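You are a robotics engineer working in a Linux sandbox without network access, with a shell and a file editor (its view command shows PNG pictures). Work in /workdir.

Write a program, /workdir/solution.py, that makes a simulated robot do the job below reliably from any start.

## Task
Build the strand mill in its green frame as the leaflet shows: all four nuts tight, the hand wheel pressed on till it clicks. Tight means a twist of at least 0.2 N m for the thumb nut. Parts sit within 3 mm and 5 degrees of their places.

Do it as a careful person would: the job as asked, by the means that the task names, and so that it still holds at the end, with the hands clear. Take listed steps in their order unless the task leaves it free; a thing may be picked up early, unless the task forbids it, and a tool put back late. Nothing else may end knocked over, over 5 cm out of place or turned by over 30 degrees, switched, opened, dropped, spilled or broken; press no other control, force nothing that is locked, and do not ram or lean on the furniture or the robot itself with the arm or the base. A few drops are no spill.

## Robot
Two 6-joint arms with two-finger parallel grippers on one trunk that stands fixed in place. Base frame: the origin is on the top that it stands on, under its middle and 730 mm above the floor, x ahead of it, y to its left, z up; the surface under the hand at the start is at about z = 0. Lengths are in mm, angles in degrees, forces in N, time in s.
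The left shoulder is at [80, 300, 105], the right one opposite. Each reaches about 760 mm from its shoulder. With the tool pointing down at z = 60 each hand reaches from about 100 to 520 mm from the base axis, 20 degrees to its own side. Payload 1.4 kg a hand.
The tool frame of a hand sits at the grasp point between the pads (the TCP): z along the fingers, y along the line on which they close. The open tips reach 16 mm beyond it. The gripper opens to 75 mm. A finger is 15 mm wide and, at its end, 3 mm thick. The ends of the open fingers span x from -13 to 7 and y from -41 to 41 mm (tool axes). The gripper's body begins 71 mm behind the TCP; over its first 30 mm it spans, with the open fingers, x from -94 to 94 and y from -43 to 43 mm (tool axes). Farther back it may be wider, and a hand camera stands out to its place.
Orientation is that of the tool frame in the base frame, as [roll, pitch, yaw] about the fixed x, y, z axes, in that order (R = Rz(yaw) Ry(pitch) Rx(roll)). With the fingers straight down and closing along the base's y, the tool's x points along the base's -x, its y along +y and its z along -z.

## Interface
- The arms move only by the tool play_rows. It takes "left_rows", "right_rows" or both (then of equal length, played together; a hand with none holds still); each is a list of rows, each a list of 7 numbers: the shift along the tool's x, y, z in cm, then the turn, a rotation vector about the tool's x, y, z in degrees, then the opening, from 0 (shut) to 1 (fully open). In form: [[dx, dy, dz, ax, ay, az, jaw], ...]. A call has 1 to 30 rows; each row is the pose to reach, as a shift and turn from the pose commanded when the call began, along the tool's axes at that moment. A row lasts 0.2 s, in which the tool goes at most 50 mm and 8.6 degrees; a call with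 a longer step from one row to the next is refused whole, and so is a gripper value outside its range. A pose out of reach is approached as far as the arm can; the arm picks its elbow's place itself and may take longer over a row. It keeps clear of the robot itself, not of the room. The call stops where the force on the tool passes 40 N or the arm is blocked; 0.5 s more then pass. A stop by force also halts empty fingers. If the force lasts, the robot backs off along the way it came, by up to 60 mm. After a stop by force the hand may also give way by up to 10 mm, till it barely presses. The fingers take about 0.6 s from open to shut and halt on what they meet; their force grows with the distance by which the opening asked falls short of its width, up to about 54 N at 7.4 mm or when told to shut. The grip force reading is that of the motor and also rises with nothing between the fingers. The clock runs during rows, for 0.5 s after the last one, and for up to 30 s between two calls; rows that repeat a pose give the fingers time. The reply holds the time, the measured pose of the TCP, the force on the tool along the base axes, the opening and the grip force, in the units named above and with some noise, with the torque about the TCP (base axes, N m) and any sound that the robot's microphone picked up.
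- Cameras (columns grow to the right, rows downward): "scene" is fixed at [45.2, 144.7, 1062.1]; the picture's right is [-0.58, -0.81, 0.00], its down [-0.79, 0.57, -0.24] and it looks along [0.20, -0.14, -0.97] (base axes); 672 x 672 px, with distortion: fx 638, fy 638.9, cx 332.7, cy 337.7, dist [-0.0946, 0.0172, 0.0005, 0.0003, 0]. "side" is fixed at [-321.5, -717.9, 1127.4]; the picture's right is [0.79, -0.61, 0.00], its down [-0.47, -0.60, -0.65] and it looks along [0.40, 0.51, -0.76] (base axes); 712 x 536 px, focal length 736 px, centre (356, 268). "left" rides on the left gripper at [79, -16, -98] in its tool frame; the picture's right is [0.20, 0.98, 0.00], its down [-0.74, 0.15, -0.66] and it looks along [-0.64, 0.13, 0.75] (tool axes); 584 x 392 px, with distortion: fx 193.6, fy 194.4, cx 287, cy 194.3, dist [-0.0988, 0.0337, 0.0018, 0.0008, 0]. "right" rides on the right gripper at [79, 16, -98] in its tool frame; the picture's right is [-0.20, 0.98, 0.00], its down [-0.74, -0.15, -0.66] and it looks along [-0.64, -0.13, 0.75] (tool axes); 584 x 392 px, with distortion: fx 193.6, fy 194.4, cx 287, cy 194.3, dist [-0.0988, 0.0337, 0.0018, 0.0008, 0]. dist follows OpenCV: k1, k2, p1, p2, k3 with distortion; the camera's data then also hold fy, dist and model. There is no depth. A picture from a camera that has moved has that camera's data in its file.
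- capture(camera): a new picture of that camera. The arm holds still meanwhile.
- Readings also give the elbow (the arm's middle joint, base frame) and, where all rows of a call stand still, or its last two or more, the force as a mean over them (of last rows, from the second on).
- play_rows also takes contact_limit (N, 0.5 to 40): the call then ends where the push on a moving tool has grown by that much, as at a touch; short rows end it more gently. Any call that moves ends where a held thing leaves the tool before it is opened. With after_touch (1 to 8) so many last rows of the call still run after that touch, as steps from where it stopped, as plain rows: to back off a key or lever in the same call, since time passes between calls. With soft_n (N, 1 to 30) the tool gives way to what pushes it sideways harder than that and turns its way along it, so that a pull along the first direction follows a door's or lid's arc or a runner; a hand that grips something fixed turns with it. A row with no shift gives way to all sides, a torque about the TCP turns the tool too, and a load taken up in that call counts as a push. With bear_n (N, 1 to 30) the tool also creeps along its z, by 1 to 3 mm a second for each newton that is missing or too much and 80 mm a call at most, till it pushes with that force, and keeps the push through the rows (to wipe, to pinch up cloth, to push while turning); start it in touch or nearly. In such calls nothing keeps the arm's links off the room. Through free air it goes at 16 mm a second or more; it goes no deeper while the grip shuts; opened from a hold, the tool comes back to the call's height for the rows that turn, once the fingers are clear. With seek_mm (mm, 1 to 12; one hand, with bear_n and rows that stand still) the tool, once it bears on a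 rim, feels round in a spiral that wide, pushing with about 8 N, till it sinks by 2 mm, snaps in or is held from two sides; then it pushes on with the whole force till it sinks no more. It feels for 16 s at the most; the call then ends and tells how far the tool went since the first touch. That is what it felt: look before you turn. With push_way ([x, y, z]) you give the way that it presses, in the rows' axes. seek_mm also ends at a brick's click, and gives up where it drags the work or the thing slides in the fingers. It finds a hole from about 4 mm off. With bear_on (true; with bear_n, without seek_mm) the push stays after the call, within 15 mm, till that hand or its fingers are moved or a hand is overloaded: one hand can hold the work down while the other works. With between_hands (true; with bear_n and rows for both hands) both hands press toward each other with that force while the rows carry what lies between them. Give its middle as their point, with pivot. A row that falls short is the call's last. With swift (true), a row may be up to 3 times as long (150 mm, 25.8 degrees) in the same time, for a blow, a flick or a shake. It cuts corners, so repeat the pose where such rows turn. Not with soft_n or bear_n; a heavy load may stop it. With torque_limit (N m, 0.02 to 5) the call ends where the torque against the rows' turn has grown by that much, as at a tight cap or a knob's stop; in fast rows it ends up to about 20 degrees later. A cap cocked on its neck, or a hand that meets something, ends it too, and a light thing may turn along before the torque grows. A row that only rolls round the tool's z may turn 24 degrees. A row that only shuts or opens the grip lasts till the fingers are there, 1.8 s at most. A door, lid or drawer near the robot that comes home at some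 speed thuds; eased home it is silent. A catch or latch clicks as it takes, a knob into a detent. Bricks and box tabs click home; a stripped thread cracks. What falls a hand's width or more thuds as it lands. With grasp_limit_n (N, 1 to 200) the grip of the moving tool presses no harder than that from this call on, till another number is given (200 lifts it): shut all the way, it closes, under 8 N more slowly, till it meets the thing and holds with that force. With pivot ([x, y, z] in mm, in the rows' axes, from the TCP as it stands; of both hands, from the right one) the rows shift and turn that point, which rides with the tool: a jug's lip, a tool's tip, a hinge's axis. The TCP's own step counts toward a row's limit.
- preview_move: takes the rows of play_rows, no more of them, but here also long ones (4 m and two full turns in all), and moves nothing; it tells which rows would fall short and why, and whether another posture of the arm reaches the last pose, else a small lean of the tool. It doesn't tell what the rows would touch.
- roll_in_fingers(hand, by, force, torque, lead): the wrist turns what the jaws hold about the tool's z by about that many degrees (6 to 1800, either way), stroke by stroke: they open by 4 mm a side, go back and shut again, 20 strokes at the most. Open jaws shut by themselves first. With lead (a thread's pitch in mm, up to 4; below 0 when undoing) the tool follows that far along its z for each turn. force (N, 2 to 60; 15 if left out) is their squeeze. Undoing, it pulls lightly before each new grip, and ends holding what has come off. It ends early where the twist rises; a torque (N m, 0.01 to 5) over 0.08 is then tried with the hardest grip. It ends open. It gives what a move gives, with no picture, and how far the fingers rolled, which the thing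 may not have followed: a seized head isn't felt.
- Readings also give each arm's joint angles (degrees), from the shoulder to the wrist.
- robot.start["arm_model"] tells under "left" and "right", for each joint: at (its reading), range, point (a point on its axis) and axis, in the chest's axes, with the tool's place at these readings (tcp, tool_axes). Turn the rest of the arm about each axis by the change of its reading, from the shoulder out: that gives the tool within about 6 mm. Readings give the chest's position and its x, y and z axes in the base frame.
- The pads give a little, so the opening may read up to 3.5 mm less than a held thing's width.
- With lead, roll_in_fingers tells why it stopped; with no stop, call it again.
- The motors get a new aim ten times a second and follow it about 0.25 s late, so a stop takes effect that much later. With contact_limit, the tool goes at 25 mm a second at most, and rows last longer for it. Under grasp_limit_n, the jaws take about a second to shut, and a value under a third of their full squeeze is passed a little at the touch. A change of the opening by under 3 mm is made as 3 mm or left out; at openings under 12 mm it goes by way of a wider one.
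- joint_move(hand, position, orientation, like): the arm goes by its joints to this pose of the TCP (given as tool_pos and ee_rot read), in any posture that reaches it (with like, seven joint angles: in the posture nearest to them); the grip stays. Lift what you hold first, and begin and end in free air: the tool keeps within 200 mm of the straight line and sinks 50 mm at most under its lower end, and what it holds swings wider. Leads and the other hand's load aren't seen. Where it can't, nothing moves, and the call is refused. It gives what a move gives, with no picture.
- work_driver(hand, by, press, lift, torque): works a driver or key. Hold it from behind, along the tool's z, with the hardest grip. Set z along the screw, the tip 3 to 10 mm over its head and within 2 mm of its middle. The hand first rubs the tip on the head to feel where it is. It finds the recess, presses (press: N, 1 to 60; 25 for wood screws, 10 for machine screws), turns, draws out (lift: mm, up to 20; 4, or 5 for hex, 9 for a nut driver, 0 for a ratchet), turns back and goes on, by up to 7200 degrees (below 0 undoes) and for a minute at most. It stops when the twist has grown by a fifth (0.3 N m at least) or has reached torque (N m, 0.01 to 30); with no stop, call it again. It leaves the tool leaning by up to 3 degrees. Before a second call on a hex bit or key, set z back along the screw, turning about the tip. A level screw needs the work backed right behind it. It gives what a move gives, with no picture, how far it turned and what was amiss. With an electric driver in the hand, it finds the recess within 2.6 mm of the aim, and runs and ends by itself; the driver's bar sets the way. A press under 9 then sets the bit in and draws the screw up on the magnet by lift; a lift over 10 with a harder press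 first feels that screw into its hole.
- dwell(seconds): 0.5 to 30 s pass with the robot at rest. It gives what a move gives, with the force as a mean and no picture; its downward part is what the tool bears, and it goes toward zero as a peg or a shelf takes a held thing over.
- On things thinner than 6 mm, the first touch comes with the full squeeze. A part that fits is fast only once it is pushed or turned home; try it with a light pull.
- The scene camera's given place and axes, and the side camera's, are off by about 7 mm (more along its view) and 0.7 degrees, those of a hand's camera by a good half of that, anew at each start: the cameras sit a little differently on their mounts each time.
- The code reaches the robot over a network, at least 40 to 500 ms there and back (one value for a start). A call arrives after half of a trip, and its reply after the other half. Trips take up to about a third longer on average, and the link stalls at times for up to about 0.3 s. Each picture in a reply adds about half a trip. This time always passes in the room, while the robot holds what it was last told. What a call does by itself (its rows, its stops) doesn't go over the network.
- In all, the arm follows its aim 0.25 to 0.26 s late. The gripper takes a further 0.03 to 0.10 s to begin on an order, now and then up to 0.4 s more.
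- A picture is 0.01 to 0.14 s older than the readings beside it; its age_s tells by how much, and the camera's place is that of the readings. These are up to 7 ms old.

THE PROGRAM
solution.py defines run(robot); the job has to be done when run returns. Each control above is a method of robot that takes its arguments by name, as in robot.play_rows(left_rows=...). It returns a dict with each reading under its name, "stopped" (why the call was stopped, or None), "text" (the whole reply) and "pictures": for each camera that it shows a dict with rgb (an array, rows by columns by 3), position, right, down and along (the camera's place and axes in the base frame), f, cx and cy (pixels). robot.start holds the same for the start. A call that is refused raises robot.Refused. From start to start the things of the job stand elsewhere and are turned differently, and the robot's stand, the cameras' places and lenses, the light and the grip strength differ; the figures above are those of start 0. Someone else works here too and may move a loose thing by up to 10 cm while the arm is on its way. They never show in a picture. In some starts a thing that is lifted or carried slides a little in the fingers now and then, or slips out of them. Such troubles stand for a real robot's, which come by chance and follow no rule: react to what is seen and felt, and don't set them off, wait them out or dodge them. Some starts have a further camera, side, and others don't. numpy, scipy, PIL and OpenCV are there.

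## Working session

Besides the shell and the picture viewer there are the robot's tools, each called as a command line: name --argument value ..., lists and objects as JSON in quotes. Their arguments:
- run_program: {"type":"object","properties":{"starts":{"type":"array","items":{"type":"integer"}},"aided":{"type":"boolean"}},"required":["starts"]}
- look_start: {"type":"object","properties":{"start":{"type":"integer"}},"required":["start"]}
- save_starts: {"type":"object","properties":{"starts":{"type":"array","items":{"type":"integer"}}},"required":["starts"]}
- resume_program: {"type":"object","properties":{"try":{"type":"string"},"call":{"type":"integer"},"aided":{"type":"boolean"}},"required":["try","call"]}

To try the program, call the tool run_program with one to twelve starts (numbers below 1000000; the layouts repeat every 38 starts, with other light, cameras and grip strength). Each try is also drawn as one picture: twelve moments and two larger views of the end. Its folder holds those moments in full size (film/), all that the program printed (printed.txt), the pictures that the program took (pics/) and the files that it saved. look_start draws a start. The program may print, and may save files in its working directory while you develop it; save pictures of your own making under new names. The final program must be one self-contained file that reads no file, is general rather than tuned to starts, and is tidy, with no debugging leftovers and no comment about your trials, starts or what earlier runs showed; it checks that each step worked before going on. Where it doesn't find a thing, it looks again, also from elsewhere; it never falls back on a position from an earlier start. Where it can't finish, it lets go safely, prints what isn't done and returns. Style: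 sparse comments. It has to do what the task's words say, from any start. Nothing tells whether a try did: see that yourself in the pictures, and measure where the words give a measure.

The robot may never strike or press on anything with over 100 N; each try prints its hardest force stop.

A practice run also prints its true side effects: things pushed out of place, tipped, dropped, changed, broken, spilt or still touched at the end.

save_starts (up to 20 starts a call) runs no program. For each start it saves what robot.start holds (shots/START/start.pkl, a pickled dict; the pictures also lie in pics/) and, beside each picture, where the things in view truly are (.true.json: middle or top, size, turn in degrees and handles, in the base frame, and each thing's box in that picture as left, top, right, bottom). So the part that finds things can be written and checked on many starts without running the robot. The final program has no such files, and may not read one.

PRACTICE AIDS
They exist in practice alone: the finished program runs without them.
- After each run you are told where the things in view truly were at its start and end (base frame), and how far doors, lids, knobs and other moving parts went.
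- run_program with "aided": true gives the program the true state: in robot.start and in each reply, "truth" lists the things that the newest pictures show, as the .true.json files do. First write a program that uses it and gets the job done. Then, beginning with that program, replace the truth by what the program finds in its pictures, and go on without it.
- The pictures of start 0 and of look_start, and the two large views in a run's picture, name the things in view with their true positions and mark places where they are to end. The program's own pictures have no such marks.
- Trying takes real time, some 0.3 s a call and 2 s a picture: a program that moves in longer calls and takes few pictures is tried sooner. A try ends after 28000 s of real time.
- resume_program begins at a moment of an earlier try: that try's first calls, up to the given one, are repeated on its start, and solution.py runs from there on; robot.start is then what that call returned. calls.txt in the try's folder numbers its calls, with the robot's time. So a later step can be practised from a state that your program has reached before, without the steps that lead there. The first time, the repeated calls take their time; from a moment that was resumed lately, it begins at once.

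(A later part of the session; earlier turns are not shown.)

run_program --starts '[40,43]' --aided true

```text
start 40: the program ran to its end; ended at 1936 s after 1321 calls; force stops 0; side effects: none; picture: runs/029_start40/film.png
truly, at the start (base frame, mm): brass bearing block middle [434.0, 122.0, 13.0], turned -44.0 degrees; black spacer block middle [218.0, 12.0, 16.0], turned 135.0 degrees; brass bearing block middle [395.0, 69.0, 13.0], turned -75.0 degrees; brass bearing block middle [126.0, 199.0, 13.0], turned 156.0 degrees; black spacer block middle [197.0, 216.0, 16.0], turned 43.0 degrees; brass bearing block middle [266.0, 72.0, 13.0], turned -121.0 degrees; steel roller middle [253.0, 234.0, 25.0], turned 0.0 degrees; red rubber roller middle [317.0, 245.0, 25.0], turned 0.0 degrees; clamp bar middle [365.0, -246.0, 18.0], turned -90.0 degrees; clamp bar middle [365.0, -304.0, 18.0], turned -90.0 degrees; blue strand guide middle [335.0, -410.0, 46.0], turned -90.0 degrees; thumb nut middle [143.0, -104.0, 8.0], turned 18.0 degrees; thumb nut middle [348.0, 77.0, 8.0], turned -86.0 degrees; thumb nut middle [281.0, -356.0, 8.0], turned -56.0 degrees; thumb nut middle [218.0, -92.0, 8.0], turned 145.0 degrees; wooden hand wheel middle [417.0, -420.0, 16.0], turned 51.0 degrees
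truly, at the end (base frame, mm): brass bearing block middle [335.0, -45.0, 58.0], turned -90.0 degrees; black spacer block middle [218.0, 12.0, 16.0], turned 135.0 degrees; brass bearing block middle [395.0, 69.0, 13.0], turned -75.0 degrees; brass bearing block middle [126.0, 199.0, 13.0], turned 156.0 degrees; black spacer block middle [197.0, 216.0, 16.0], turned 43.0 degrees; brass bearing block middle [266.0, 72.0, 13.0], turned -121.0 degrees; steel roller middle [253.0, 234.0, 25.0], turned 0.0 degrees; red rubber roller middle [317.0, 245.0, 25.0], turned 0.0 degrees; clamp bar middle [365.0, -246.0, 18.0], turned -90.0 degrees; clamp bar middle [365.0, -304.0, 18.0], turned -90.0 degrees; blue strand guide middle [277.0, -90.0, 57.0], turned -90.0 degrees; thumb nut middle [143.0, -104.0, 8.0], turned 18.0 degrees; thumb nut middle [361.0, -45.0, 150.0], turned -37.0 degrees; thumb nut middle [281.0, -356.0, 8.0], turned -56.0 degrees; thumb nut middle [218.0, -92.0, 8.0], turned 145.0 degrees; wooden hand wheel middle [417.0, -420.0, 16.0], turned 51.0 degrees
slid brass block 380 [ 1.89 -0.02  2.54  0.16 -0.15 -0.03]
lower left brass block right lean 30
(2.5, 0) 1(1.5) 1(1.0) 1(1.8) 1(0.1) 0(2.6) 0(2.2) 1(2.3) 0(3.5) 0(2.4) 0(5.0)
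(4.5, 0) 1(2.0) 1(2.7) 1(2.4) 1(0.3) 0(2.9) 1(1.5) 1(2.7) 0(4.1) 1(2.0) 0(3.8)
(4.5, 2.5) 1(1.4) 1(2.1) 0(3.4) 1(0.2) 0(3.5) 2(3.2) 1(2.5) 2(3.1) 1(1.4) 0(3.6)
(4.5, 5) 1(1.5) 2(2.8) 1(3.0) 1(0.6) 2(4.1) 0(3.6) 1(3.4) 2(5.1) 1(0.9) 2(4.1)
strand guide right lean 16
(2.5, 0) 1(0.8) 0(3.0) 0(2.0) 0(1.5) 0(2.5) 0(2.4) 0(2.5) 0(3.9) 0(2.9) 0(3.8)
(4.5, 0) 0(1.8) 0(2.0) 0(2.6) 0(2.1) 0(2.8) 0(2.4) 1(1.2) 0(3.5) 1(1.8) 0(4.8)
(4.5, 2.5) 0(1.7) 0(2.3) 0(3.3) 1(1.0) 0(3.7) 0(2.9) 0(2.6) 0(4.7) 1(1.6) 0(3.8)
(4.5, 5) 1(0.8) 0(1.7) 0(3.0) 1(1.2) 0(3.8) 0(2.7) 0(1.9) 0(5.1) 1(1.7) 0(3.8)
back left thumb nut right lean 22
(2.5, 0) 0(1.7) 1(2.6) 0(3.1) 0(0.4) 1(2.5) 0(2.7) 0(2.9) 0(4.0) 0(1.5) 0(3.9)
(4.5, 0) 0(1.1) 1(2.1) 0(2.4) 0(1.0) 1(2.7) 0(1.6) 0(2.3) 0(3.6) 0(1.4) 1(2.8)
(4.5, 2.5) 0(0.4) 1(2.3) 2(2.7) 1(1.1) 1(3.6) 0(1.9) 0(1.7) 0(3.7) 0(1.5) 2(4.0)
(4.5, 5) 0(1.5) 1(2.3) 2(2.8) 0(0.6) 1(2.7) 0(2.3) 0(3.3) 0(4.3) 0(1.6) 0(4.8)
calls 1321 cpu 33

start 43: the program ran to its end; ended at 1031 s after 937 calls; force stops 1, the hardest at 40 N; side effects: sm nut3 is still touched; picture: runs/029_start43/film.png
truly, at the start (base frame, mm): brass bearing block middle [162.0, 188.0, 13.0], turned -76.0 degrees; black spacer block middle [429.0, -55.0, 16.0], turned 8.0 degrees; brass bearing block middle [410.0, 230.0, 13.0], turned -71.0 degrees; brass bearing block middle [393.0, 320.0, 13.0], turned 120.0 degrees; black spacer block middle [214.0, 34.0, 16.0], turned -168.0 degrees; brass bearing block middle [263.0, 269.0, 13.0], turned -128.0 degrees; steel roller middle [253.0, 384.0, 25.0], turned 0.0 degrees; red rubber roller middle [317.0, 395.0, 25.0], turned 0.0 degrees; clamp bar middle [365.0, -96.0, 18.0], turned -90.0 degrees; clamp bar middle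 [365.0, -154.0, 18.0], turned -90.0 degrees; blue strand guide middle [335.0, -260.0, 46.0], turned -90.0 degrees; thumb nut middle [451.0, -208.0, 8.0], turned -44.0 degrees; thumb nut middle [298.0, -348.0, 8.0], turned 6.0 degrees; thumb nut middle [259.0, -227.0, 8.0], turned 45.0 degrees; thumb nut middle [185.0, 92.0, 8.0], turned -119.0 degrees; wooden hand wheel middle [248.0, -71.0, 16.0], turned 91.0 degrees
truly, at the end (base frame, mm): brass bearing block middle [162.0, 188.0, 13.0], turned -76.0 degrees; black spacer block middle [429.0, -55.0, 16.0], turned 8.0 degrees; brass bearing block middle [410.0, 230.0, 13.0], turned -71.0 degrees; brass bearing block middle [335.0, 105.0, 58.0], turned 90.0 degrees; black spacer block middle [214.0, 34.0, 16.0], turned -168.0 degrees; brass bearing block middle [263.0, 269.0, 13.0], turned -128.0 degrees; steel roller middle [253.0, 384.0, 25.0], turned 0.0 degrees; red rubber roller middle [317.0, 395.0, 25.0], turned 0.0 degrees; clamp bar middle [365.0, -96.0, 18.0], turned -90.0 degrees; clamp bar middle [365.0, -154.0, 18.0], turned -90.0 degrees; blue strand guide middle [277.0, 60.0, 57.0], turned -90.0 degrees; thumb nut middle [451.0, -208.0, 8.0], turned -44.0 degrees; thumb nut middle [298.0, -348.0, 8.0], turned 6.0 degrees; thumb nut middle [259.0, -227.0, 8.0], turned 45.0 degrees; thumb nut middle [361.0, 105.0, 150.0], turned -50.0 degrees; wooden hand wheel middle [248.0, -71.0, 16.0], turned 91.0 degrees
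lower left brass block left lean 22
(2.5, 0) 1(1.6) 1(1.4) 1(1.1) 0(2.8) 0(3.6) 1(0.8) 1(2.5) 1(2.2) 1(2.7) 0(5.1)
(4.5, 0) 1(1.6) 0(3.1) 1(1.2) 1(2.4) 0(2.7) 1(0.6) 0(3.9) 0(3.9) 1(2.4) 0(4.6)
(4.5, 2.5) 1(0.9) 1(3.4) 1(0.9) 1(2.2) 0(3.2) 1(0.5) 2(3.2) 0(2.6) 1(3.4) 0(4.7)
(4.5, 5) 1(1.6) 0(3.9) 1(0.4) 2(2.9) 0(2.9) 1(1.2) 0(4.8) 0(2.6) 1(3.1) 0(5.0)
strand guide right lean 23
(2.5, 0) 1(1.1) 0(2.8) 0(2.5) 1(1.1) 0(2.6) 0(2.0) 0(1.2) 0(2.8) 0(2.7) 0(2.6)
(4.5, 0) 1(1.2) 0(1.4) 0(3.2) 1(0.8) 0(2.4) 0(2.7) 0(1.3) 0(4.2) 0(2.6) 0(3.5)
(4.5, 2.5) 1(1.8) 0(1.0) 0(3.1) 1(1.6) 0(2.9) 0(2.7) 0(1.5) 0(3.5) 0(2.1) 0(3.5)
(4.5, 5) 1(1.9) 0(1.4) 0(2.2) 1(1.0) 0(1.8) 0(2.7) 0(0.9) 0(3.3) 0(2.8) 0(3.1)
!stopped 937 stopped in row 2 (left hand): the force on the tool passed its limit at 40 N (the readings are from 
937 ne 996, in run
    raise Trouble(f"the {self.name} arm {stopped}")
<run_path>.Trouble: the left arm stopped in row 2 (left hand): the force on the tool passed its limit at 40 N (the readings are from after the stop); the commanded pose is now the measured one

calls 937 cpu 33
```

```bash
cd /workdir/dev && ls -la && wc -l geo.py see.py parts.py chain.py room.py find.py arm.py bench.py plan.py job.py && cat x1.py && cat build.py
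```

```text
total 298132
drwxr-xr-x  3 agent agent     4096 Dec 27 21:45 .
drwxr-xr-x 10 agent agent     4096 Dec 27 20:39 ..
-rw-r--r--  1 agent agent    12121 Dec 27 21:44 arm.py
-rw-r--r--  1 agent agent 17113178 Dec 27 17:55 ba2.pkl
-rw-r--r--  1 agent agent     5410 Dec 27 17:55 ba2.py
-rw-r--r--  1 agent agent    19334 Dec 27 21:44 bench.py
-rw-r--r--  1 agent agent      850 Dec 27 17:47 build.py
-rw-r--r--  1 agent agent     1335 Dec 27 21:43 c1.py
-rw-r--r--  1 agent agent      635 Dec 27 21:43 c2.py
-rw-r--r--  1 agent agent     1317 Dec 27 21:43 c3.py
-rw-r--r--  1 agent agent   205520 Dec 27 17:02 cal.pkl
-rw-r--r--  1 agent agent     4793 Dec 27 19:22 chain.py
-rw-r--r--  1 agent agent     1302 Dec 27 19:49 d1.py
-rw-r--r--  1 agent agent     1756 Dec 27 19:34 d2.py
-rw-r--r--  1 agent agent     1360 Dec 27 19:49 d3.py
-rw-r--r--  1 agent agent      742 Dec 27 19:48 d4.py
-rw-r--r--  1 agent agent      484 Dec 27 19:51 d5.py
-rw-r--r--  1 agent agent     2841 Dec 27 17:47 dbg.py
-rw-r--r--  1 agent agent    11397 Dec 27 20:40 e1.py
-rw-r--r--  1 agent agent     7035 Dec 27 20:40 e2.py
-rw-r--r--  1 agent agent     2472 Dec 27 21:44 e3.py
-rw-r--r--  1 agent agent      283 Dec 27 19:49 ed.py
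-rw-r--r--  1 agent agent     1751 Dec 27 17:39 f1.py
-rw-r--r--  1 agent agent     1612 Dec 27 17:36 f2.py
-rw-r--r--  1 agent agent    10359 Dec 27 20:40 find.py
-rw-r--r--  1 agent agent      539 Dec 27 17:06 fing.pkl
-rw-r--r--  1 agent agent 85937934 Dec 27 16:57 fr.pkl
-rw-r--r--  1 agent agent 90476312 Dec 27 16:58 fr2.pkl
-rw-r--r--  1 agent agent 90473659 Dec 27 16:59 fr3.pkl
-rw-r--r--  1 agent agent     1239 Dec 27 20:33 g1.py
-rw-r--r--  1 agent agent     3957 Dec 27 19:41 geo.py
-rw-r--r--  1 agent agent 20634790 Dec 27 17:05 grip.pkl
-rw-r--r--  1 agent agent     5620 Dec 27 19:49 harness.py
-rw-r--r--  1 agent agent    25076 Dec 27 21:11 job.py
-rw-r--r--  1 agent agent      961 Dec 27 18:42 k1.py
-rw-r--r--  1 agent agent      164 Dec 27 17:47 lib.py
-rw-r--r--  1 agent agent    18998 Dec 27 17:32 mills.pkl
-rw-r--r--  1 agent agent      740 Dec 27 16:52 mont.py
-rw-r--r--  1 agent agent     2759 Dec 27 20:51 o1.txt
-rw-r--r--  1 agent agent     3061 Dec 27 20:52 o2.txt
drwxr-xr-x  2 agent agent     4096 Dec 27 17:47 old
-rw-r--r--  1 agent agent     2001 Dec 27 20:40 p1.py
-rw-r--r--  1 agent agent     1426 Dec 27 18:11 p2.py
-rw-r--r--  1 agent agent     1267 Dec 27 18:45 p3.py
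-rw-r--r--  1 agent agent     1719 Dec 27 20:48 p4.py
-rw-r--r--  1 agent agent     6185 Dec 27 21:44 parts.py
-rw-r--r--  1 agent agent    12274 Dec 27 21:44 plan.py
-rw-r--r--  1 agent agent      710 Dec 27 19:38 q1.py
-rw-r--r--  1 agent agent      465 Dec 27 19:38 q2.py
-rw-r--r--  1 agent agent      298 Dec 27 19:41 q3.py
-rw-r--r--  1 agent agent      364 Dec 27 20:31 q4.py
-rw-r--r--  1 agent agent     4053 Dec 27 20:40 room.py
-rw-r--r--  1 agent agent      874 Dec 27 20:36 s1.py
-rw-r--r--  1 agent agent     1298 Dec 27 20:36 s2.py
-rw-r--r--  1 agent agent     1129 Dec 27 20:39 s3.py
-rw-r--r--  1 agent agent    14860 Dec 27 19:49 see.py
-rw-r--r--  1 agent agent      437 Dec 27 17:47 show.py
-rw-r--r--  1 agent agent    46706 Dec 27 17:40 stats.pkl
-rw-r--r--  1 agent agent      722 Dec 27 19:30 t1.py
-rw-r--r--  1 agent agent      232 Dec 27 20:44 t_tip.py
-rw-r--r--  1 agent agent      568 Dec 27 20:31 tr.py
-rw-r--r--  1 agent agent      954 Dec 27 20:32 v1.py
-rw-r--r--  1 agent agent      187 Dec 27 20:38 v2.py
-rw-r--r--  1 agent agent     1069 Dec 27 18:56 w1.py
-rw-r--r--  1 agent agent      287 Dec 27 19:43 x1.py
-rw-r--r--  1 agent agent      627 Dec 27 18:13 x2.py
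-rw-r--r--  1 agent agent      116 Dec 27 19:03 x3.py
-rw-r--r--  1 agent agent     2382 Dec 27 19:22 x4.py
-rw-r--r--  1 agent agent     1070 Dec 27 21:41 x5.py
-rw-r--r--  1 agent agent     1961 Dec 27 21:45 x6.py
   127 geo.py
   283 see.py
   116 parts.py
    96 chain.py
    80 room.py
   187 find.py
   229 arm.py
   360 bench.py
   213 plan.py
   475 job.py
  2166 total
def experiment(job):
    try:
        if not RESUME:
            job.survey()
            mark(job,'surveyed')
        job.build()
    except Trouble as t:
        say('GAVE UP',t)
    finally:
        say('done',sum(s.done for st in job.steps for s in st),'of 16')
    job.stand_down()
"""build.py [final] [exp.py] [run start call]"""
import sys,re,pickle,glob,base64,zlib
MODS=['geo','see','parts','chain','room','find','arm','bench','plan','job']
a=sys.argv[1:]
src=''.join(open(f'/workdir/dev/{m}.py').read() for m in MODS)
if a[:1]==['final']:
    src='\n'.join(l for l in src.split('\n') if not l.rstrip().endswith('#D'))
else:
    src+=open('/workdir/dev/harness.py').read()
    if a and a[0].endswith('.py'): src+='\n'+open(a.pop(0)).read()
    res=None
    if a:
        run,st,call=a
        ck=pickle.load(open(glob.glob(f'/workdir/runs/{int(run):03d}_start{st}*/log.pkl')[0],'rb'))[2][int(call)]
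        print('resume at',ck[0]);res=(int(call),base64.b64encode(zlib.compress(ck[1])).decode())
    src+=f'\nRESUME = {res!r}\n'
compile(src,'s','exec');open('/workdir/solution.py','w').write(src);print(src.count('\n'),'lines')
```

```bash
cd /workdir/dev && cat job.py
```

```text
# ---------------------------------------------------------------- taking a part and setting it in

TIGHT, NUT_OPENING = 0.2, 38.0


class Handler(Planner):
    def locate(self, arm, part, shot, reach=14):
        """Fits a loose part near where it is thought to be."""
        solids, view = part.kind.solids, inv(shot.T)
        if part.holder:
            self.locate_holder(arm, part.holder, shot, reach)
        others = arm.in_view() + self.around(shot, [part])
        start = None if part.holder or part.kind.paint == "steel" else cover(shot, solids, view @ part.T, reach)[2]
        doubt = table_doubt(part.T, *(2, 2) * bool(part.holder), loose=6 * part.askew)
        before = arm.tool  #D
        fit = arm.sight(shot, solids, part.T, others, (4, 3, 2, 2), doubt, start, 0.17 if part.kind.paint == "steel" else 0.3)
        print('  locate %s %.2f a%.2f n%.0f s%.1f' % (part.kind.name, fit.score, fit.agree, fit.count, fit.surprise), fit.good, self.robot.n, untwist(inv(part.T) @ fit.place)[[0, 1, 5]], untwist(inv(before) @ arm.tool))  #D
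        NOTE('locate', shot, fit)  #D
        if fit.good:
            part.T = fit.place
        return fit.good

    def locate_holder(self, arm, holder, shot, reach):
        T, parts = self.holders[holder], [p for p in self.parts if p.holder is holder]
        solids = holder.solids + [s for p in parts for s in placed(p.kind.solids, inv(T) @ p.T)]
        start = cover(shot, solids, inv(shot.T) @ T, reach)[2] if reach > 14 else None
        fit = arm.sight(shot, solids, T, arm.in_view(), (7, 5, 3, 2, 2), table_doubt(T, reach / 4, 1, 0), start, 0.25)
        print('  holder %.2f a%.2f n%.0f s%.1f' % (fit.score, fit.agree, fit.count, fit.surprise), fit.good, untwist(inv(T) @ fit.place)[[0, 1, 5]])  #D
        NOTE('holder', shot, fit)  #D
        if fit.good:
            self.holders[holder] = fit.place
            for part in parts:
                part.T = fit.place @ inv(T) @ part.T

    def recognise(self, part, shots, fits):
        """Makes out what a loose part is and how it lies; fits are those of the earlier shots."""
        shot, point = shots[-1], part.T[:3, 3]
        new = self.make_out(shot, part.kind, point, 22, part.astray, [part])
        if not part.astray and not (new and new[0].score > (0.2 if part.kind.paint == "steel" else 0.5)):
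            part.astray = True
            new = self.make_out(shot, part.kind, point, 22, True, [part])
        same = settle_on(shot, part.kind.solids, part.T, (8, 6, 4, 3, 2), self.around(shot, [part]), ASKEW if part.askew else 1.0)
        for fit in new[:4] + [weigh(shot, same, part.kind, 1.1 if part.sure else 0.6)]:
            fit.tried = {shot: fit}
            fits.append(fit)
        for fit, other in itertools.product(fits, shots):
            if other not in fit.tried:
                again = settle_on(other, fit.kind.solids, fit.place, (4, 3, 2), self.around(other, [part]), ASKEW if fit.askew else 1.0)
                fit.tried[other] = weigh(other, again, fit.kind, fit.odds * (max(fit.kind.apart(fit.place, again.place)) < 12))
        fits.sort(key=lambda fit: -sum(f.merit for f in fit.tried.values()))
        print('  recognise', self.robot.n, [(f.kind.name[:5] + '*' * f.askew, ' '.join('%.2f/%.0f' % (g.score, g.merit) for g in f.tried.values()), '%.1f' % f.place[2, 2]) for f in fits[:3]])  #D
        if not any(plausible(f, True) or f.score > 0.35 for f in fits[0].tried.values()):
            return False
        best = fits[0].tried[shot]
        part.kind, part.T, part.askew = best.kind, best.place, best.askew
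        self.parts = [p for p in self.parts if p is part or p.state != "loose" or norm(p.T[:3, 3] - part.T[:3, 3]) > 15]
        return len(shots) > part.astray

    def inspect(self, arm, part):
        """Looks at a part and its neighbours from near by; a part that is not there is forgotten."""
        shots, fits = [], []
        for shot in self.views(arm, part.T[:3, 3], 190, 3):
            shots.append(shot)
            if (part.holder or self.recognise(part, shots, fits)) and self.locate(arm, part, shot, 25 if part.holder else 4):
                part.seen_by, part.sure = arm, True
                self.lost_at = self.lost_at if self.missing() or not part.astray else None
                return self.review(shot)
        self.forget(part)
        if not part.sure:
            self.mirages.append(part.T[:3, 3])
        for shot in shots:
            self.review(shot)

    def see_grip(self, arm, shot, slid=False):
        """Fits the held part; a free fit is believed only where it is clearly the better one."""
        solids, T = arm.part.kind.solids, inv(arm.lens) @ arm.grip
        others = arm.in_view(False) + self.around(shot)
        axes = adjoint(inv(arm.grip))
        fit, moved, turned = (Fit(shot, [(solids, T)] + others, 0, axes @ np.diag(doubt), reaches) for doubt, reaches in (
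            ((1, 0.2, 1, 0.2, 0.3, 0.2), (3, 2, 2)), ((5, 0.3, 5, 0.3, 0.5, 0.3), (9, 6, 4, 3, 2, 2)),
            ((5, 0.3, 5, 0.6, 6, 0.6), (9, 6, 4, 3, 2, 2))))
        free = turned if turned.count > 1.12 * moved.count else moved
        print('  grip %.2f n%.0f s%.1f' % (fit.score, fit.count, fit.surprise), self.robot.n, untwist(arm.lens @ fit.T @ inv(arm.grip)), 'free %.2f n%.0f' % (free.score, free.count), untwist(arm.lens @ free.T @ inv(arm.grip)))  #D
        if free.count > 1.3 * fit.count + 5 or slid and free.count > fit.count:
            fit = free
            say('slid', arm.part.kind.name, self.robot.n, untwist(arm.lens @ free.T @ inv(arm.grip)))  #D
        NOTE('grip', shot, fit)  #D
        arm.grip = arm.lens @ fit.T
        return fit.score > 0.25

    def pick(self, move):
        arm, part = move.arm, move.part
        part.seen_by, arm.trying = None, part.T @ move.grasp
        self.use(arm)
        self.travel(arm, shifted(part.T @ move.grasp, EZ * LIFT), opening(move.width))
        for height, within, reach in ((LIFT, 0, 14), (20, 1.5, 5), (0, 1.0, 3)):
            if within and norm(arm.reach(shifted(part.T @ move.grasp, EZ * height), within)[:3]) > 4:
                raise Trouble(f"the {arm.name} hand does not get to the {part.kind.name}")
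            if not self.locate(arm, part, self.hide(arm.look(), arm), reach):
                raise Trouble(f"the {part.kind.name} is not where it was")
        arm.set_jaw(0, 3, grasp_limit_n=200)
        print('  gap', arm.gap, move.width, arm.reply[arm.name + '_finger_force'])  #D
        if not -4.5 < arm.gap - move.width < 2:
            part.astray = not part.holder
            raise Trouble(f"the fingers did not get hold of the {part.kind.name}")
        grip = inv(arm.tool) @ part.T
        across = move.grip[1, :3]
        skew = np.degrees(np.cross(grip[:3, :3] @ across, EY))
        arm.grip = pose((grip[0, 3], move.grip[1, 3], grip[2, 3]), rot(skew) @ grip[:3, :3])
        arm.part, arm.width, arm.trying = part, move.width, None
        part.state, part.holder, part.astray, part.askew = "held", None, False, False
        arm.slide(shifted(arm.tool, EZ * LIFT))
        self.see_grip(arm, arm.look(), norm(skew) > 6)

    def let_go(self, arm, width, state):
        part = arm.part
        arm.set_jaw(min(75, width), 3)
        part.T, part.state, arm.part, arm.trying = arm.tool @ arm.grip, state, None, None

    def set_down(self, move):
        arm, part = move.arm, move.part
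        self.travel(arm, shifted(move.T, EZ * LIFT) @ inv(arm.grip))
        self.see_grip(arm, arm.look())
        arm.reach(shifted(move.T, EZ * 8) @ inv(arm.grip), 1.5)
        for height in range(3, -14, -2):
            arm.slide(shifted(move.T, EZ * height) @ inv(arm.grip), 4)
            if (arm.tool @ arm.grip)[2, 3] - move.T[2, 3] - height > 2.5:
                break
        arm.slide(shifted(move.T, EZ * (height + 1.5)) @ inv(arm.grip), 4)
        say('set down', part.kind.name, move.T[:2, 3], height, self.robot.n)  #D
        self.let_go(arm, arm.width + 4, "loose")
        arm.set_jaw(opening(arm.width))
        part.shifts += 1
        part.T, part.astray = move.rest, part.kind.turnover(move.rest, part.kind.rests[0]) > 5 or not np.allclose(move.T, move.rest)
        arm.slide(shifted(arm.tool, EZ * LIFT))

    def hover(self, move, height, within):
        """Holds the part so far out from its seat, and looks at both, till they are in line."""
        arm, goal = move.arm, move.seat.out(move.T, height)
        for _ in range(4):
            miss = arm.reach(goal @ inv(arm.grip), within)
            shot = self.hide(arm.look(), arm)
            seen = self.sight_frame(arm, shot), self.see_grip(arm, shot)
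            if not all(seen): say('unsure over', move.seat.name, seen, self.robot.n)  #D
            off = untwist(inv(goal) @ arm.tool @ arm.grip)
            print('  hover', height, miss, '->', untwist(pose(-goal[:3, 3]) @ arm.tool @ arm.grip @ inv(goal) @ pose(goal[:3, 3])))  #D
            if np.abs(off).max() < 2.5 * within:
                return
            if norm(off[3:]) > 4 and self.with_grip(move).cost == np.inf:
                raise Trouble(f"the {arm.part.kind.name} has slid too far in the fingers")

    def with_grip(self, move):
        """The rest of a move, given how the part lies in the hand."""
        arm = move.arm
        return Move(move.part, None, Ends(arm, self.room(arm), move.part.kind, move.T, move.seat, True))

    def press(self, arm, seat, T, height, pace=4):
        """Asks for the held part to come so near its seat; gives how far it trails."""
        goal = seat.out(T, height)
        arm.slide(goal @ inv(arm.grip), pace)
        lag = goal[:3, 3] - (arm.tool @ arm.grip)[:3, 3]
        print('  press %.1f' % height, 'lag', lag, 'force', arm.force, self.robot.n)  #D
        return lag

    def feel_in(self, arm, seat, T):
        """Pecks at the seat's mouth, always at the likeliest place left, till the part goes in; gives the seat as felt."""
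        spots = np.mgrid[-5:5.1:0.5, -5:5.1:0.5].reshape(2, -1).T @ (EX, np.cross(seat.way, EX))
        chance, offset, lead = np.exp(-(norm(spots, axis=1) / 2.2) ** 2), np.zeros(3), np.zeros(3)
        for _ in range(18):
            path = []
            for height in seat.mouth - np.arange(-1, 12, 2.5):
                lag = self.press(arm, seat, shifted(T, offset + lead), height)
                behind = lag @ seat.way
                met = offset + lead - lag + seat.way * behind
                if seat.mouth - height - behind > (3.3 if seat.kind is NUT else 6):
                    return shifted(T, met)
                path = [met] if behind < 1.2 else path + [met]
                if behind < 1.2 and height > seat.mouth - 2:
                    lead = np.clip(lead + 0.8 * (offset - met), -3, 3)
                if behind > 2.5 and height < seat.mouth:
                    break
            chance *= 1 - 0.9 * np.exp(-(norm(spots[:, None] - np.array(path), axis=2).min(1) / 1.2) ** 2)
            chance *= 1 - 0.3 * np.exp(-norm(spots - offset, axis=1) ** 2)
            say('peck', seat.name, offset[[0, 1 + (seat.kind is WHEEL)]], met[[0, 1 + (seat.kind is WHEEL)]], '%.1f' % (height + behind - seat.mouth), self.robot.n)  #D
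            offset = spots[chance.argmax()]
            arm.slide(seat.out(shifted(T, offset + lead), seat.mouth + 5) @ inv(arm.grip), 8)
        raise Trouble(f"the {seat.name} does not go in")

    def approach(self, move):
        """Brings the part to its seat and into the mouth; gives the seat as felt."""
        arm, seat = move.arm, move.seat
        arm.trying = move.T @ inv(arm.grip)
        self.travel(arm, seat.out(move.T, seat.clear) @ inv(arm.grip), way=seat.way)
        self.hover(move, seat.clear, 1.5)
        if seat.clear > seat.mouth + 30:
            self.hover(move, seat.clear - 10, 1.0)
        self.hover(move, seat.mouth + 5, 0.7)
        arm.sounds.clear()
        felt = self.feel_in(arm, seat, move.T)
        print(seat.name, arm.name, 'felt', felt[:3, 3] - move.T[:3, 3], self.robot.n)  #D
        return felt

    def leave_in(self, move, width, distance):
        """Lets go of a part in its seat and draws the hand back."""
        arm, seat = move.arm, move.seat
        self.let_go(arm, width, "placed")
        seat.part, move.part.T = move.part, seat.out(move.T, seat.stop)
        arm.slide(seat.out(arm.tool, distance))

    def insert(self, move):
        arm, seat = move.arm, move.seat
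        felt, low = self.approach(move), move.fall or -2
        for height in np.linspace(seat.mouth - 10, low, max(seat.mouth - 11 - int(low), 0) // 8 + 2)[1:]:
            behind = self.press(arm, seat, felt, height, 8) @ seat.way
            if behind > 4.5:
                break
        if behind > 3:
            self.press(arm, seat, felt, height + behind - 1)
            if height + behind > seat.fall + 6:
                raise Trouble(f"the {seat.name} jams on its way in")
        self.leave_in(move, arm.width + 6, seat.clear - max(low, 0))
        self.confirm(arm, seat)
        seat.done = True

    def confirm(self, arm, seat):
        """Makes sure, from where the hand is or else from other sides, that the part is where it should be by now."""
        part = seat.part
        for shot in itertools.chain([self.hide(arm.look(), arm)], self.views(arm, part.T[:3, 3], 190, 2)):
            self.sight_frame(arm, shot)
            doubt = adjoint(pose(R=part.T[:3, :3].T)) @ np.diag([*(0.5 + 3 * np.abs(seat.way)), 0.5, 0.5, 0.5])
            scene = [(part.kind.solids, inv(shot.T) @ part.T)] + arm.in_view() + self.around(shot, [part])
            fit = Fit(shot, scene, 0, doubt, (5, 3, 2, 2))
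            off = (shot.T @ fit.T)[:3, 3] - part.T[:3, 3]
            print('  check', seat.name, '%.2f a%.2f n%.0f' % (fit.score, fit.agree, fit.count), off, self.robot.n)  #D
            NOTE('check', shot, fit)  #D
            if fit.score > 0.25 and fit.count > 10 and -3 < off @ seat.way < 4 + seat.stop:
                return
            say('doubt', seat.name, '%.2f n%.0f' % (fit.score, fit.count), off, self.robot.n)  #D
        seat.part, part.state, part.astray, part.askew = None, "loose", True, True
        raise Trouble(f"the {seat.name} is not in its place")

    # ------------------------------------------------------------ the nuts

    def stroke(self, arm, seat):
        """The longest clockwise turn of the hand round a stud, as a row of poses."""
        room, centre = self.room(arm, [seat.part]), seat.T[:3, 3] + EZ * 5
        bearing = np.degrees(np.arctan2(*(centre - arm.foot[:3, 3])[1::-1]))
        options = []
        for forward in range(0, 46, 5):
            tools = np.array([pose(centre, lean(bearing + swing, forward)) @ pose(EZ * (PAD - TIP))
                              for swing in np.arange(120, -121, -7.5)])
            fine = leeway(arm.solve(tools, rough=True)) > 9
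            for z in (0, 20):
                fine &= room.clearance(arm, shifted(tools, EZ * z), NUT_OPENING) > 1.5
            for good, run in itertools.groupby(range(len(tools)), fine.__getitem__):
                run = list(run)
                spare = max(0, len(run) - 19) // 2
                if good:
                    options.append((min(len(run), 19) - forward / 8, tools[run[spare:spare + 19]]))
        return max(options, key=lambda option: option[0], default=(0, []))[1]

    def tighten(self, seat):
        """Runs a nut down its stud, stroke by stroke, till the wrist feels well over the twist asked for."""
        arm, tools = max(((arm, self.stroke(arm, seat)) for arm in self.arms),
                         key=lambda option: len(option[1]) + 6 * (not option[0].is_parked()))
        if len(tools) < 5:
            raise Trouble(f"there is no room to turn the {seat.name}")
        self.use(arm)
        print('stroke', seat.name, arm.name, len(tools), 'lean %.0f' % np.degrees(np.arccos(-tools[0][2, 2])))  #D
        self.travel(arm, shifted(tools[0], EZ * 20), NUT_OPENING)
        self.confirm(arm, seat)
        self.travel(arm, shifted(tools[0], EZ * 20), NUT_OPENING)
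        arm.reach(tools[0], 1.0)
        idle, twists, snug = [0.0], [0.0], False
        for count in range(9 * 48 // (len(tools) - 1)):
            arm.set_jaw(0, grasp_limit_n=32 if len(twists) < 12 else 200)
            if not 21 < arm.gap < 28:
                raise Trouble(f"the fingers missed the {seat.name}")
            qs, at = arm.solve(shifted(tools, -EZ)) + arm.trim, 0
            if not snug:
                snug = arm.follow(qs, torque_limit=0.2) or arm.torque[2] - np.median(idle) > 0.2
                at = norm(qs - arm.q, axis=1).argmin()
                idle += [arm.torque[2]] * (not snug)
                print('  stroke', count, at, arm.gap, arm.force, arm.torque, (arm.tool @ pose(EZ * 10))[:3, 3] - seat.T[:3, 3], self.robot.n)  #D
            while snug and at + 1 < len(qs):
                at += 1
                arm.follow(qs[at:at + 1])
                twists.append(arm.torque[2] - np.median(idle))
                print('  twist', at, arm.gap, arm.force, arm.torque, (arm.tool @ pose(EZ * 10))[:3, 3] - seat.T[:3, 3], self.robot.n)  #D
                if min(twists[-2:]) > 2 * TIGHT or (np.array(twists) > 1.6 * TIGHT).sum() > 5:
                    print('tight after', count, 'strokes', np.array(twists[-5:]), 'idle %.2f' % np.median(idle), self.robot.n)  #D
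                    arm.set_jaw(NUT_OPENING)
                    arm.slide(shifted(arm.tool, EZ * 30))
                    seat.part.T = seat.T
                    self.confirm(arm, seat)
                    seat.done = True
                    return
            snug = snug and (twists[-1] > 0.15 or len(twists) < 4)
            if count == 0:
                self.sight_frame(arm, self.hide(arm.look(), arm))
            arm.set_jaw(NUT_OPENING)
            arm.follow(arm.solve(tools[at::-1]) + arm.trim)
        raise Trouble(f"the {seat.name} does not get tight")

    def set_nut(self, move):
        felt = self.approach(move)
        for height in (3.5, 5.5):
            self.press(move.arm, move.seat, felt, height)
        self.leave_in(move, NUT_OPENING, 20)

    # ------------------------------------------------------------ the wheel

    def press_on(self, move):
        """Slides the wheel on, then pushes along the shaft, harder and harder, till it clicks."""
        arm, seat = move.arm, move.seat

        def clicked():
            return any("snap" in sound or "click" in sound for sound in arm.sounds)

        felt = self.approach(move)
        for height in range(4, -9, -2):
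            if self.press(arm, seat, felt, height) @ seat.way > 2.5 or clicked():
                break
        q = arm.solve(shifted(arm.tool, seat.way))
        for push in np.arange(3, 36, 2.5):
            if clicked() or norm(arm.force) > 35:
                break
            arm.follow([q + arm.trim + levers(q, seat.way @ arm.foot[:3, :3]) * push / STIFFNESS], 6)
            print('  push', push, arm.force, arm.torque, (arm.tool @ arm.grip)[:3, 3] - move.T[:3, 3], arm.sounds, self.robot.n)  #D
        print('wheel', arm.sounds, arm.force, 'push', push, (arm.tool @ arm.grip)[:3, 3] - move.T[:3, 3])  #D
        arm.follow([arm.q + arm.trim], 6)
        if not clicked():
            raise Trouble("the hand wheel does not click")
        self.leave_in(move, opening(arm.width), seat.clear)
        seat.part.T, seat.done = move.T, True


# ---------------------------------------------------------------- the job

class Job(Handler):
    def __init__(self, robot):
        super().__init__(robot)
        self.steps, self.sought = seats(), None

    def loose(self):
        return [p for p in self.parts if p.state == "loose" and p.kind is self.empty[0].kind]

    def look_for_parts(self):
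        kind = self.empty[0].kind
        if self.missing() and self.sought != (self.missing(), kind in self.missing()) or not self.loose():
            self.search(kind)
            self.sought = self.missing(), kind in self.missing()
        if not self.loose():
            self.fallen.add(kind)
            self.mirages, self.lost_at = [], None
            raise Trouble(f"no {kind.name} is to be seen")

    def adopt(self, part):
        """Counts a part that has dropped into its seat as set in."""
        for seat in self.empty:
            T = seat.out(seat.T, seat.stop)
            distance, angle = part.kind.apart(part.T, T)
            if seat.kind is part.kind is not WHEEL and distance < 4.5 and angle < 12:
                part.T, part.state, seat.part = T, "placed", part
                say('adopted', seat.name, distance, angle)  #D

    def fetch(self):
        """Takes one step toward holding a part for an empty seat; gives the move once it is held."""
        self.look_for_parts()
        for part in self.parts:
            if part.state == "loose" and part.astray and not part.seen_by:
                self.inspect(self.nearest_arm(part.T[:3, 3]), part)
                return self.adopt(part) if part.seen_by else None
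        move = self.plan(self.loose(), self.empty)
        seen = [p for p in self.loose() if p.seen_by]
        if seen and move.part not in seen:
            other = self.plan(seen, self.empty)
            move = other if other.cost < move.cost + 6 else move
        if move.cost == np.inf:
            self.squeeze = min(self.squeeze + 3, 6)
            for part in self.loose():
                part.seen_by, part.astray = None, not part.holder
            raise Trouble(f"there is no way to take a {self.empty[0].kind.name}")
        print('plan', move.part.kind.name, move.part.T[:3, 3], move.arm.name, move.seat and move.seat.name, '%.0f' % move.cost, move.fall)  #D
        if move.part.seen_by is not move.arm:
            return self.inspect(move.arm, move.part)
        self.pick(move)
        self.squeeze = 0.0
        return self.with_grip(move)

    def advance(self, step):
        """Does the next thing that a step of the leaflet needs."""
        self.empty = [seat for seat in step if not seat.part]
        for seat in step:
            if seat.part and not seat.done:
                if seat.kind is NUT:
                    return self.tighten(seat)
                self.confirm(self.nearest_arm(seat.T[:3, 3]), seat)
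                seat.done = True
                return
        move = None if self.held() else self.fetch()
        if not self.held():
            return
        if move is None:
            move = self.relay(self.held(), self.empty)
        if move.cost == np.inf:
            move = self.plan([self.held()], self.empty)
        if move.cost == np.inf:
            raise Trouble("there is no way to put down what the hand holds")
        if move.seat:
            {NUT: self.set_nut, WHEEL: self.press_on}.get(move.part.kind, self.insert)(move)
        else:
            self.set_down(move)

    def held(self):
        return next((arm.part for arm in self.arms if arm.part), None)

    def recover(self):
        """Frees the hands after a trouble, and notes what was lost or did not work."""
        for arm in self.arms:
            if arm.part and not arm.holds():
                arm.part.T = arm.tool @ arm.grip
                self.forget(arm.part)
                arm.part = self.sought = None
            elif arm.trying is not None:
                arm.snags.append(arm.trying)
            arm.trying = None
            if not arm.part and arm.jaw == 0 and arm.gap > 2:
                arm.set_jaw(min(75, arm.gap + 12))
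            arm.back_out()

    def build(self):
        for step in self.steps:
            troubles, shaken = 0, False
            for _ in range(60):
                if all(seat.done for seat in step):
                    break
                try:
                    if shaken:
                        self.recover()
                    shaken = False
                    self.advance(step)
                except Trouble as trouble:
                    say('TROUBLE', self.robot.n, str(trouble)[:90])  #D
                    troubles, shaken = troubles + 1, True
                    if troubles > 10:
                        raise trouble
                if not shaken and not self.held():  #D
                    mark(self, 'done')  #D
            else:
                raise Trouble(f"the {step[0].kind.name} takes too many tries")

    def stand_down(self):
        """Puts down what a hand holds and folds the arms away."""
        for _ in range(3):
            with contextlib.suppress(Trouble):
                self.recover()
                if self.held():
                    move = self.relay(self.held(), [], onward=False)
                    if move.cost < np.inf:
                        self.set_down(move)
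                return self.use(None)


def run(robot):
    job = Job(robot)
    try:
        job.survey()
        job.build()
    except Trouble as trouble:
        print("Gave up:", trouble)
    job.stand_down()
    undone = [seat.name for step in job.steps for seat in step if not seat.done]
    print("Not done: " + ", ".join(undone) if undone else "The strand mill is built.")
```

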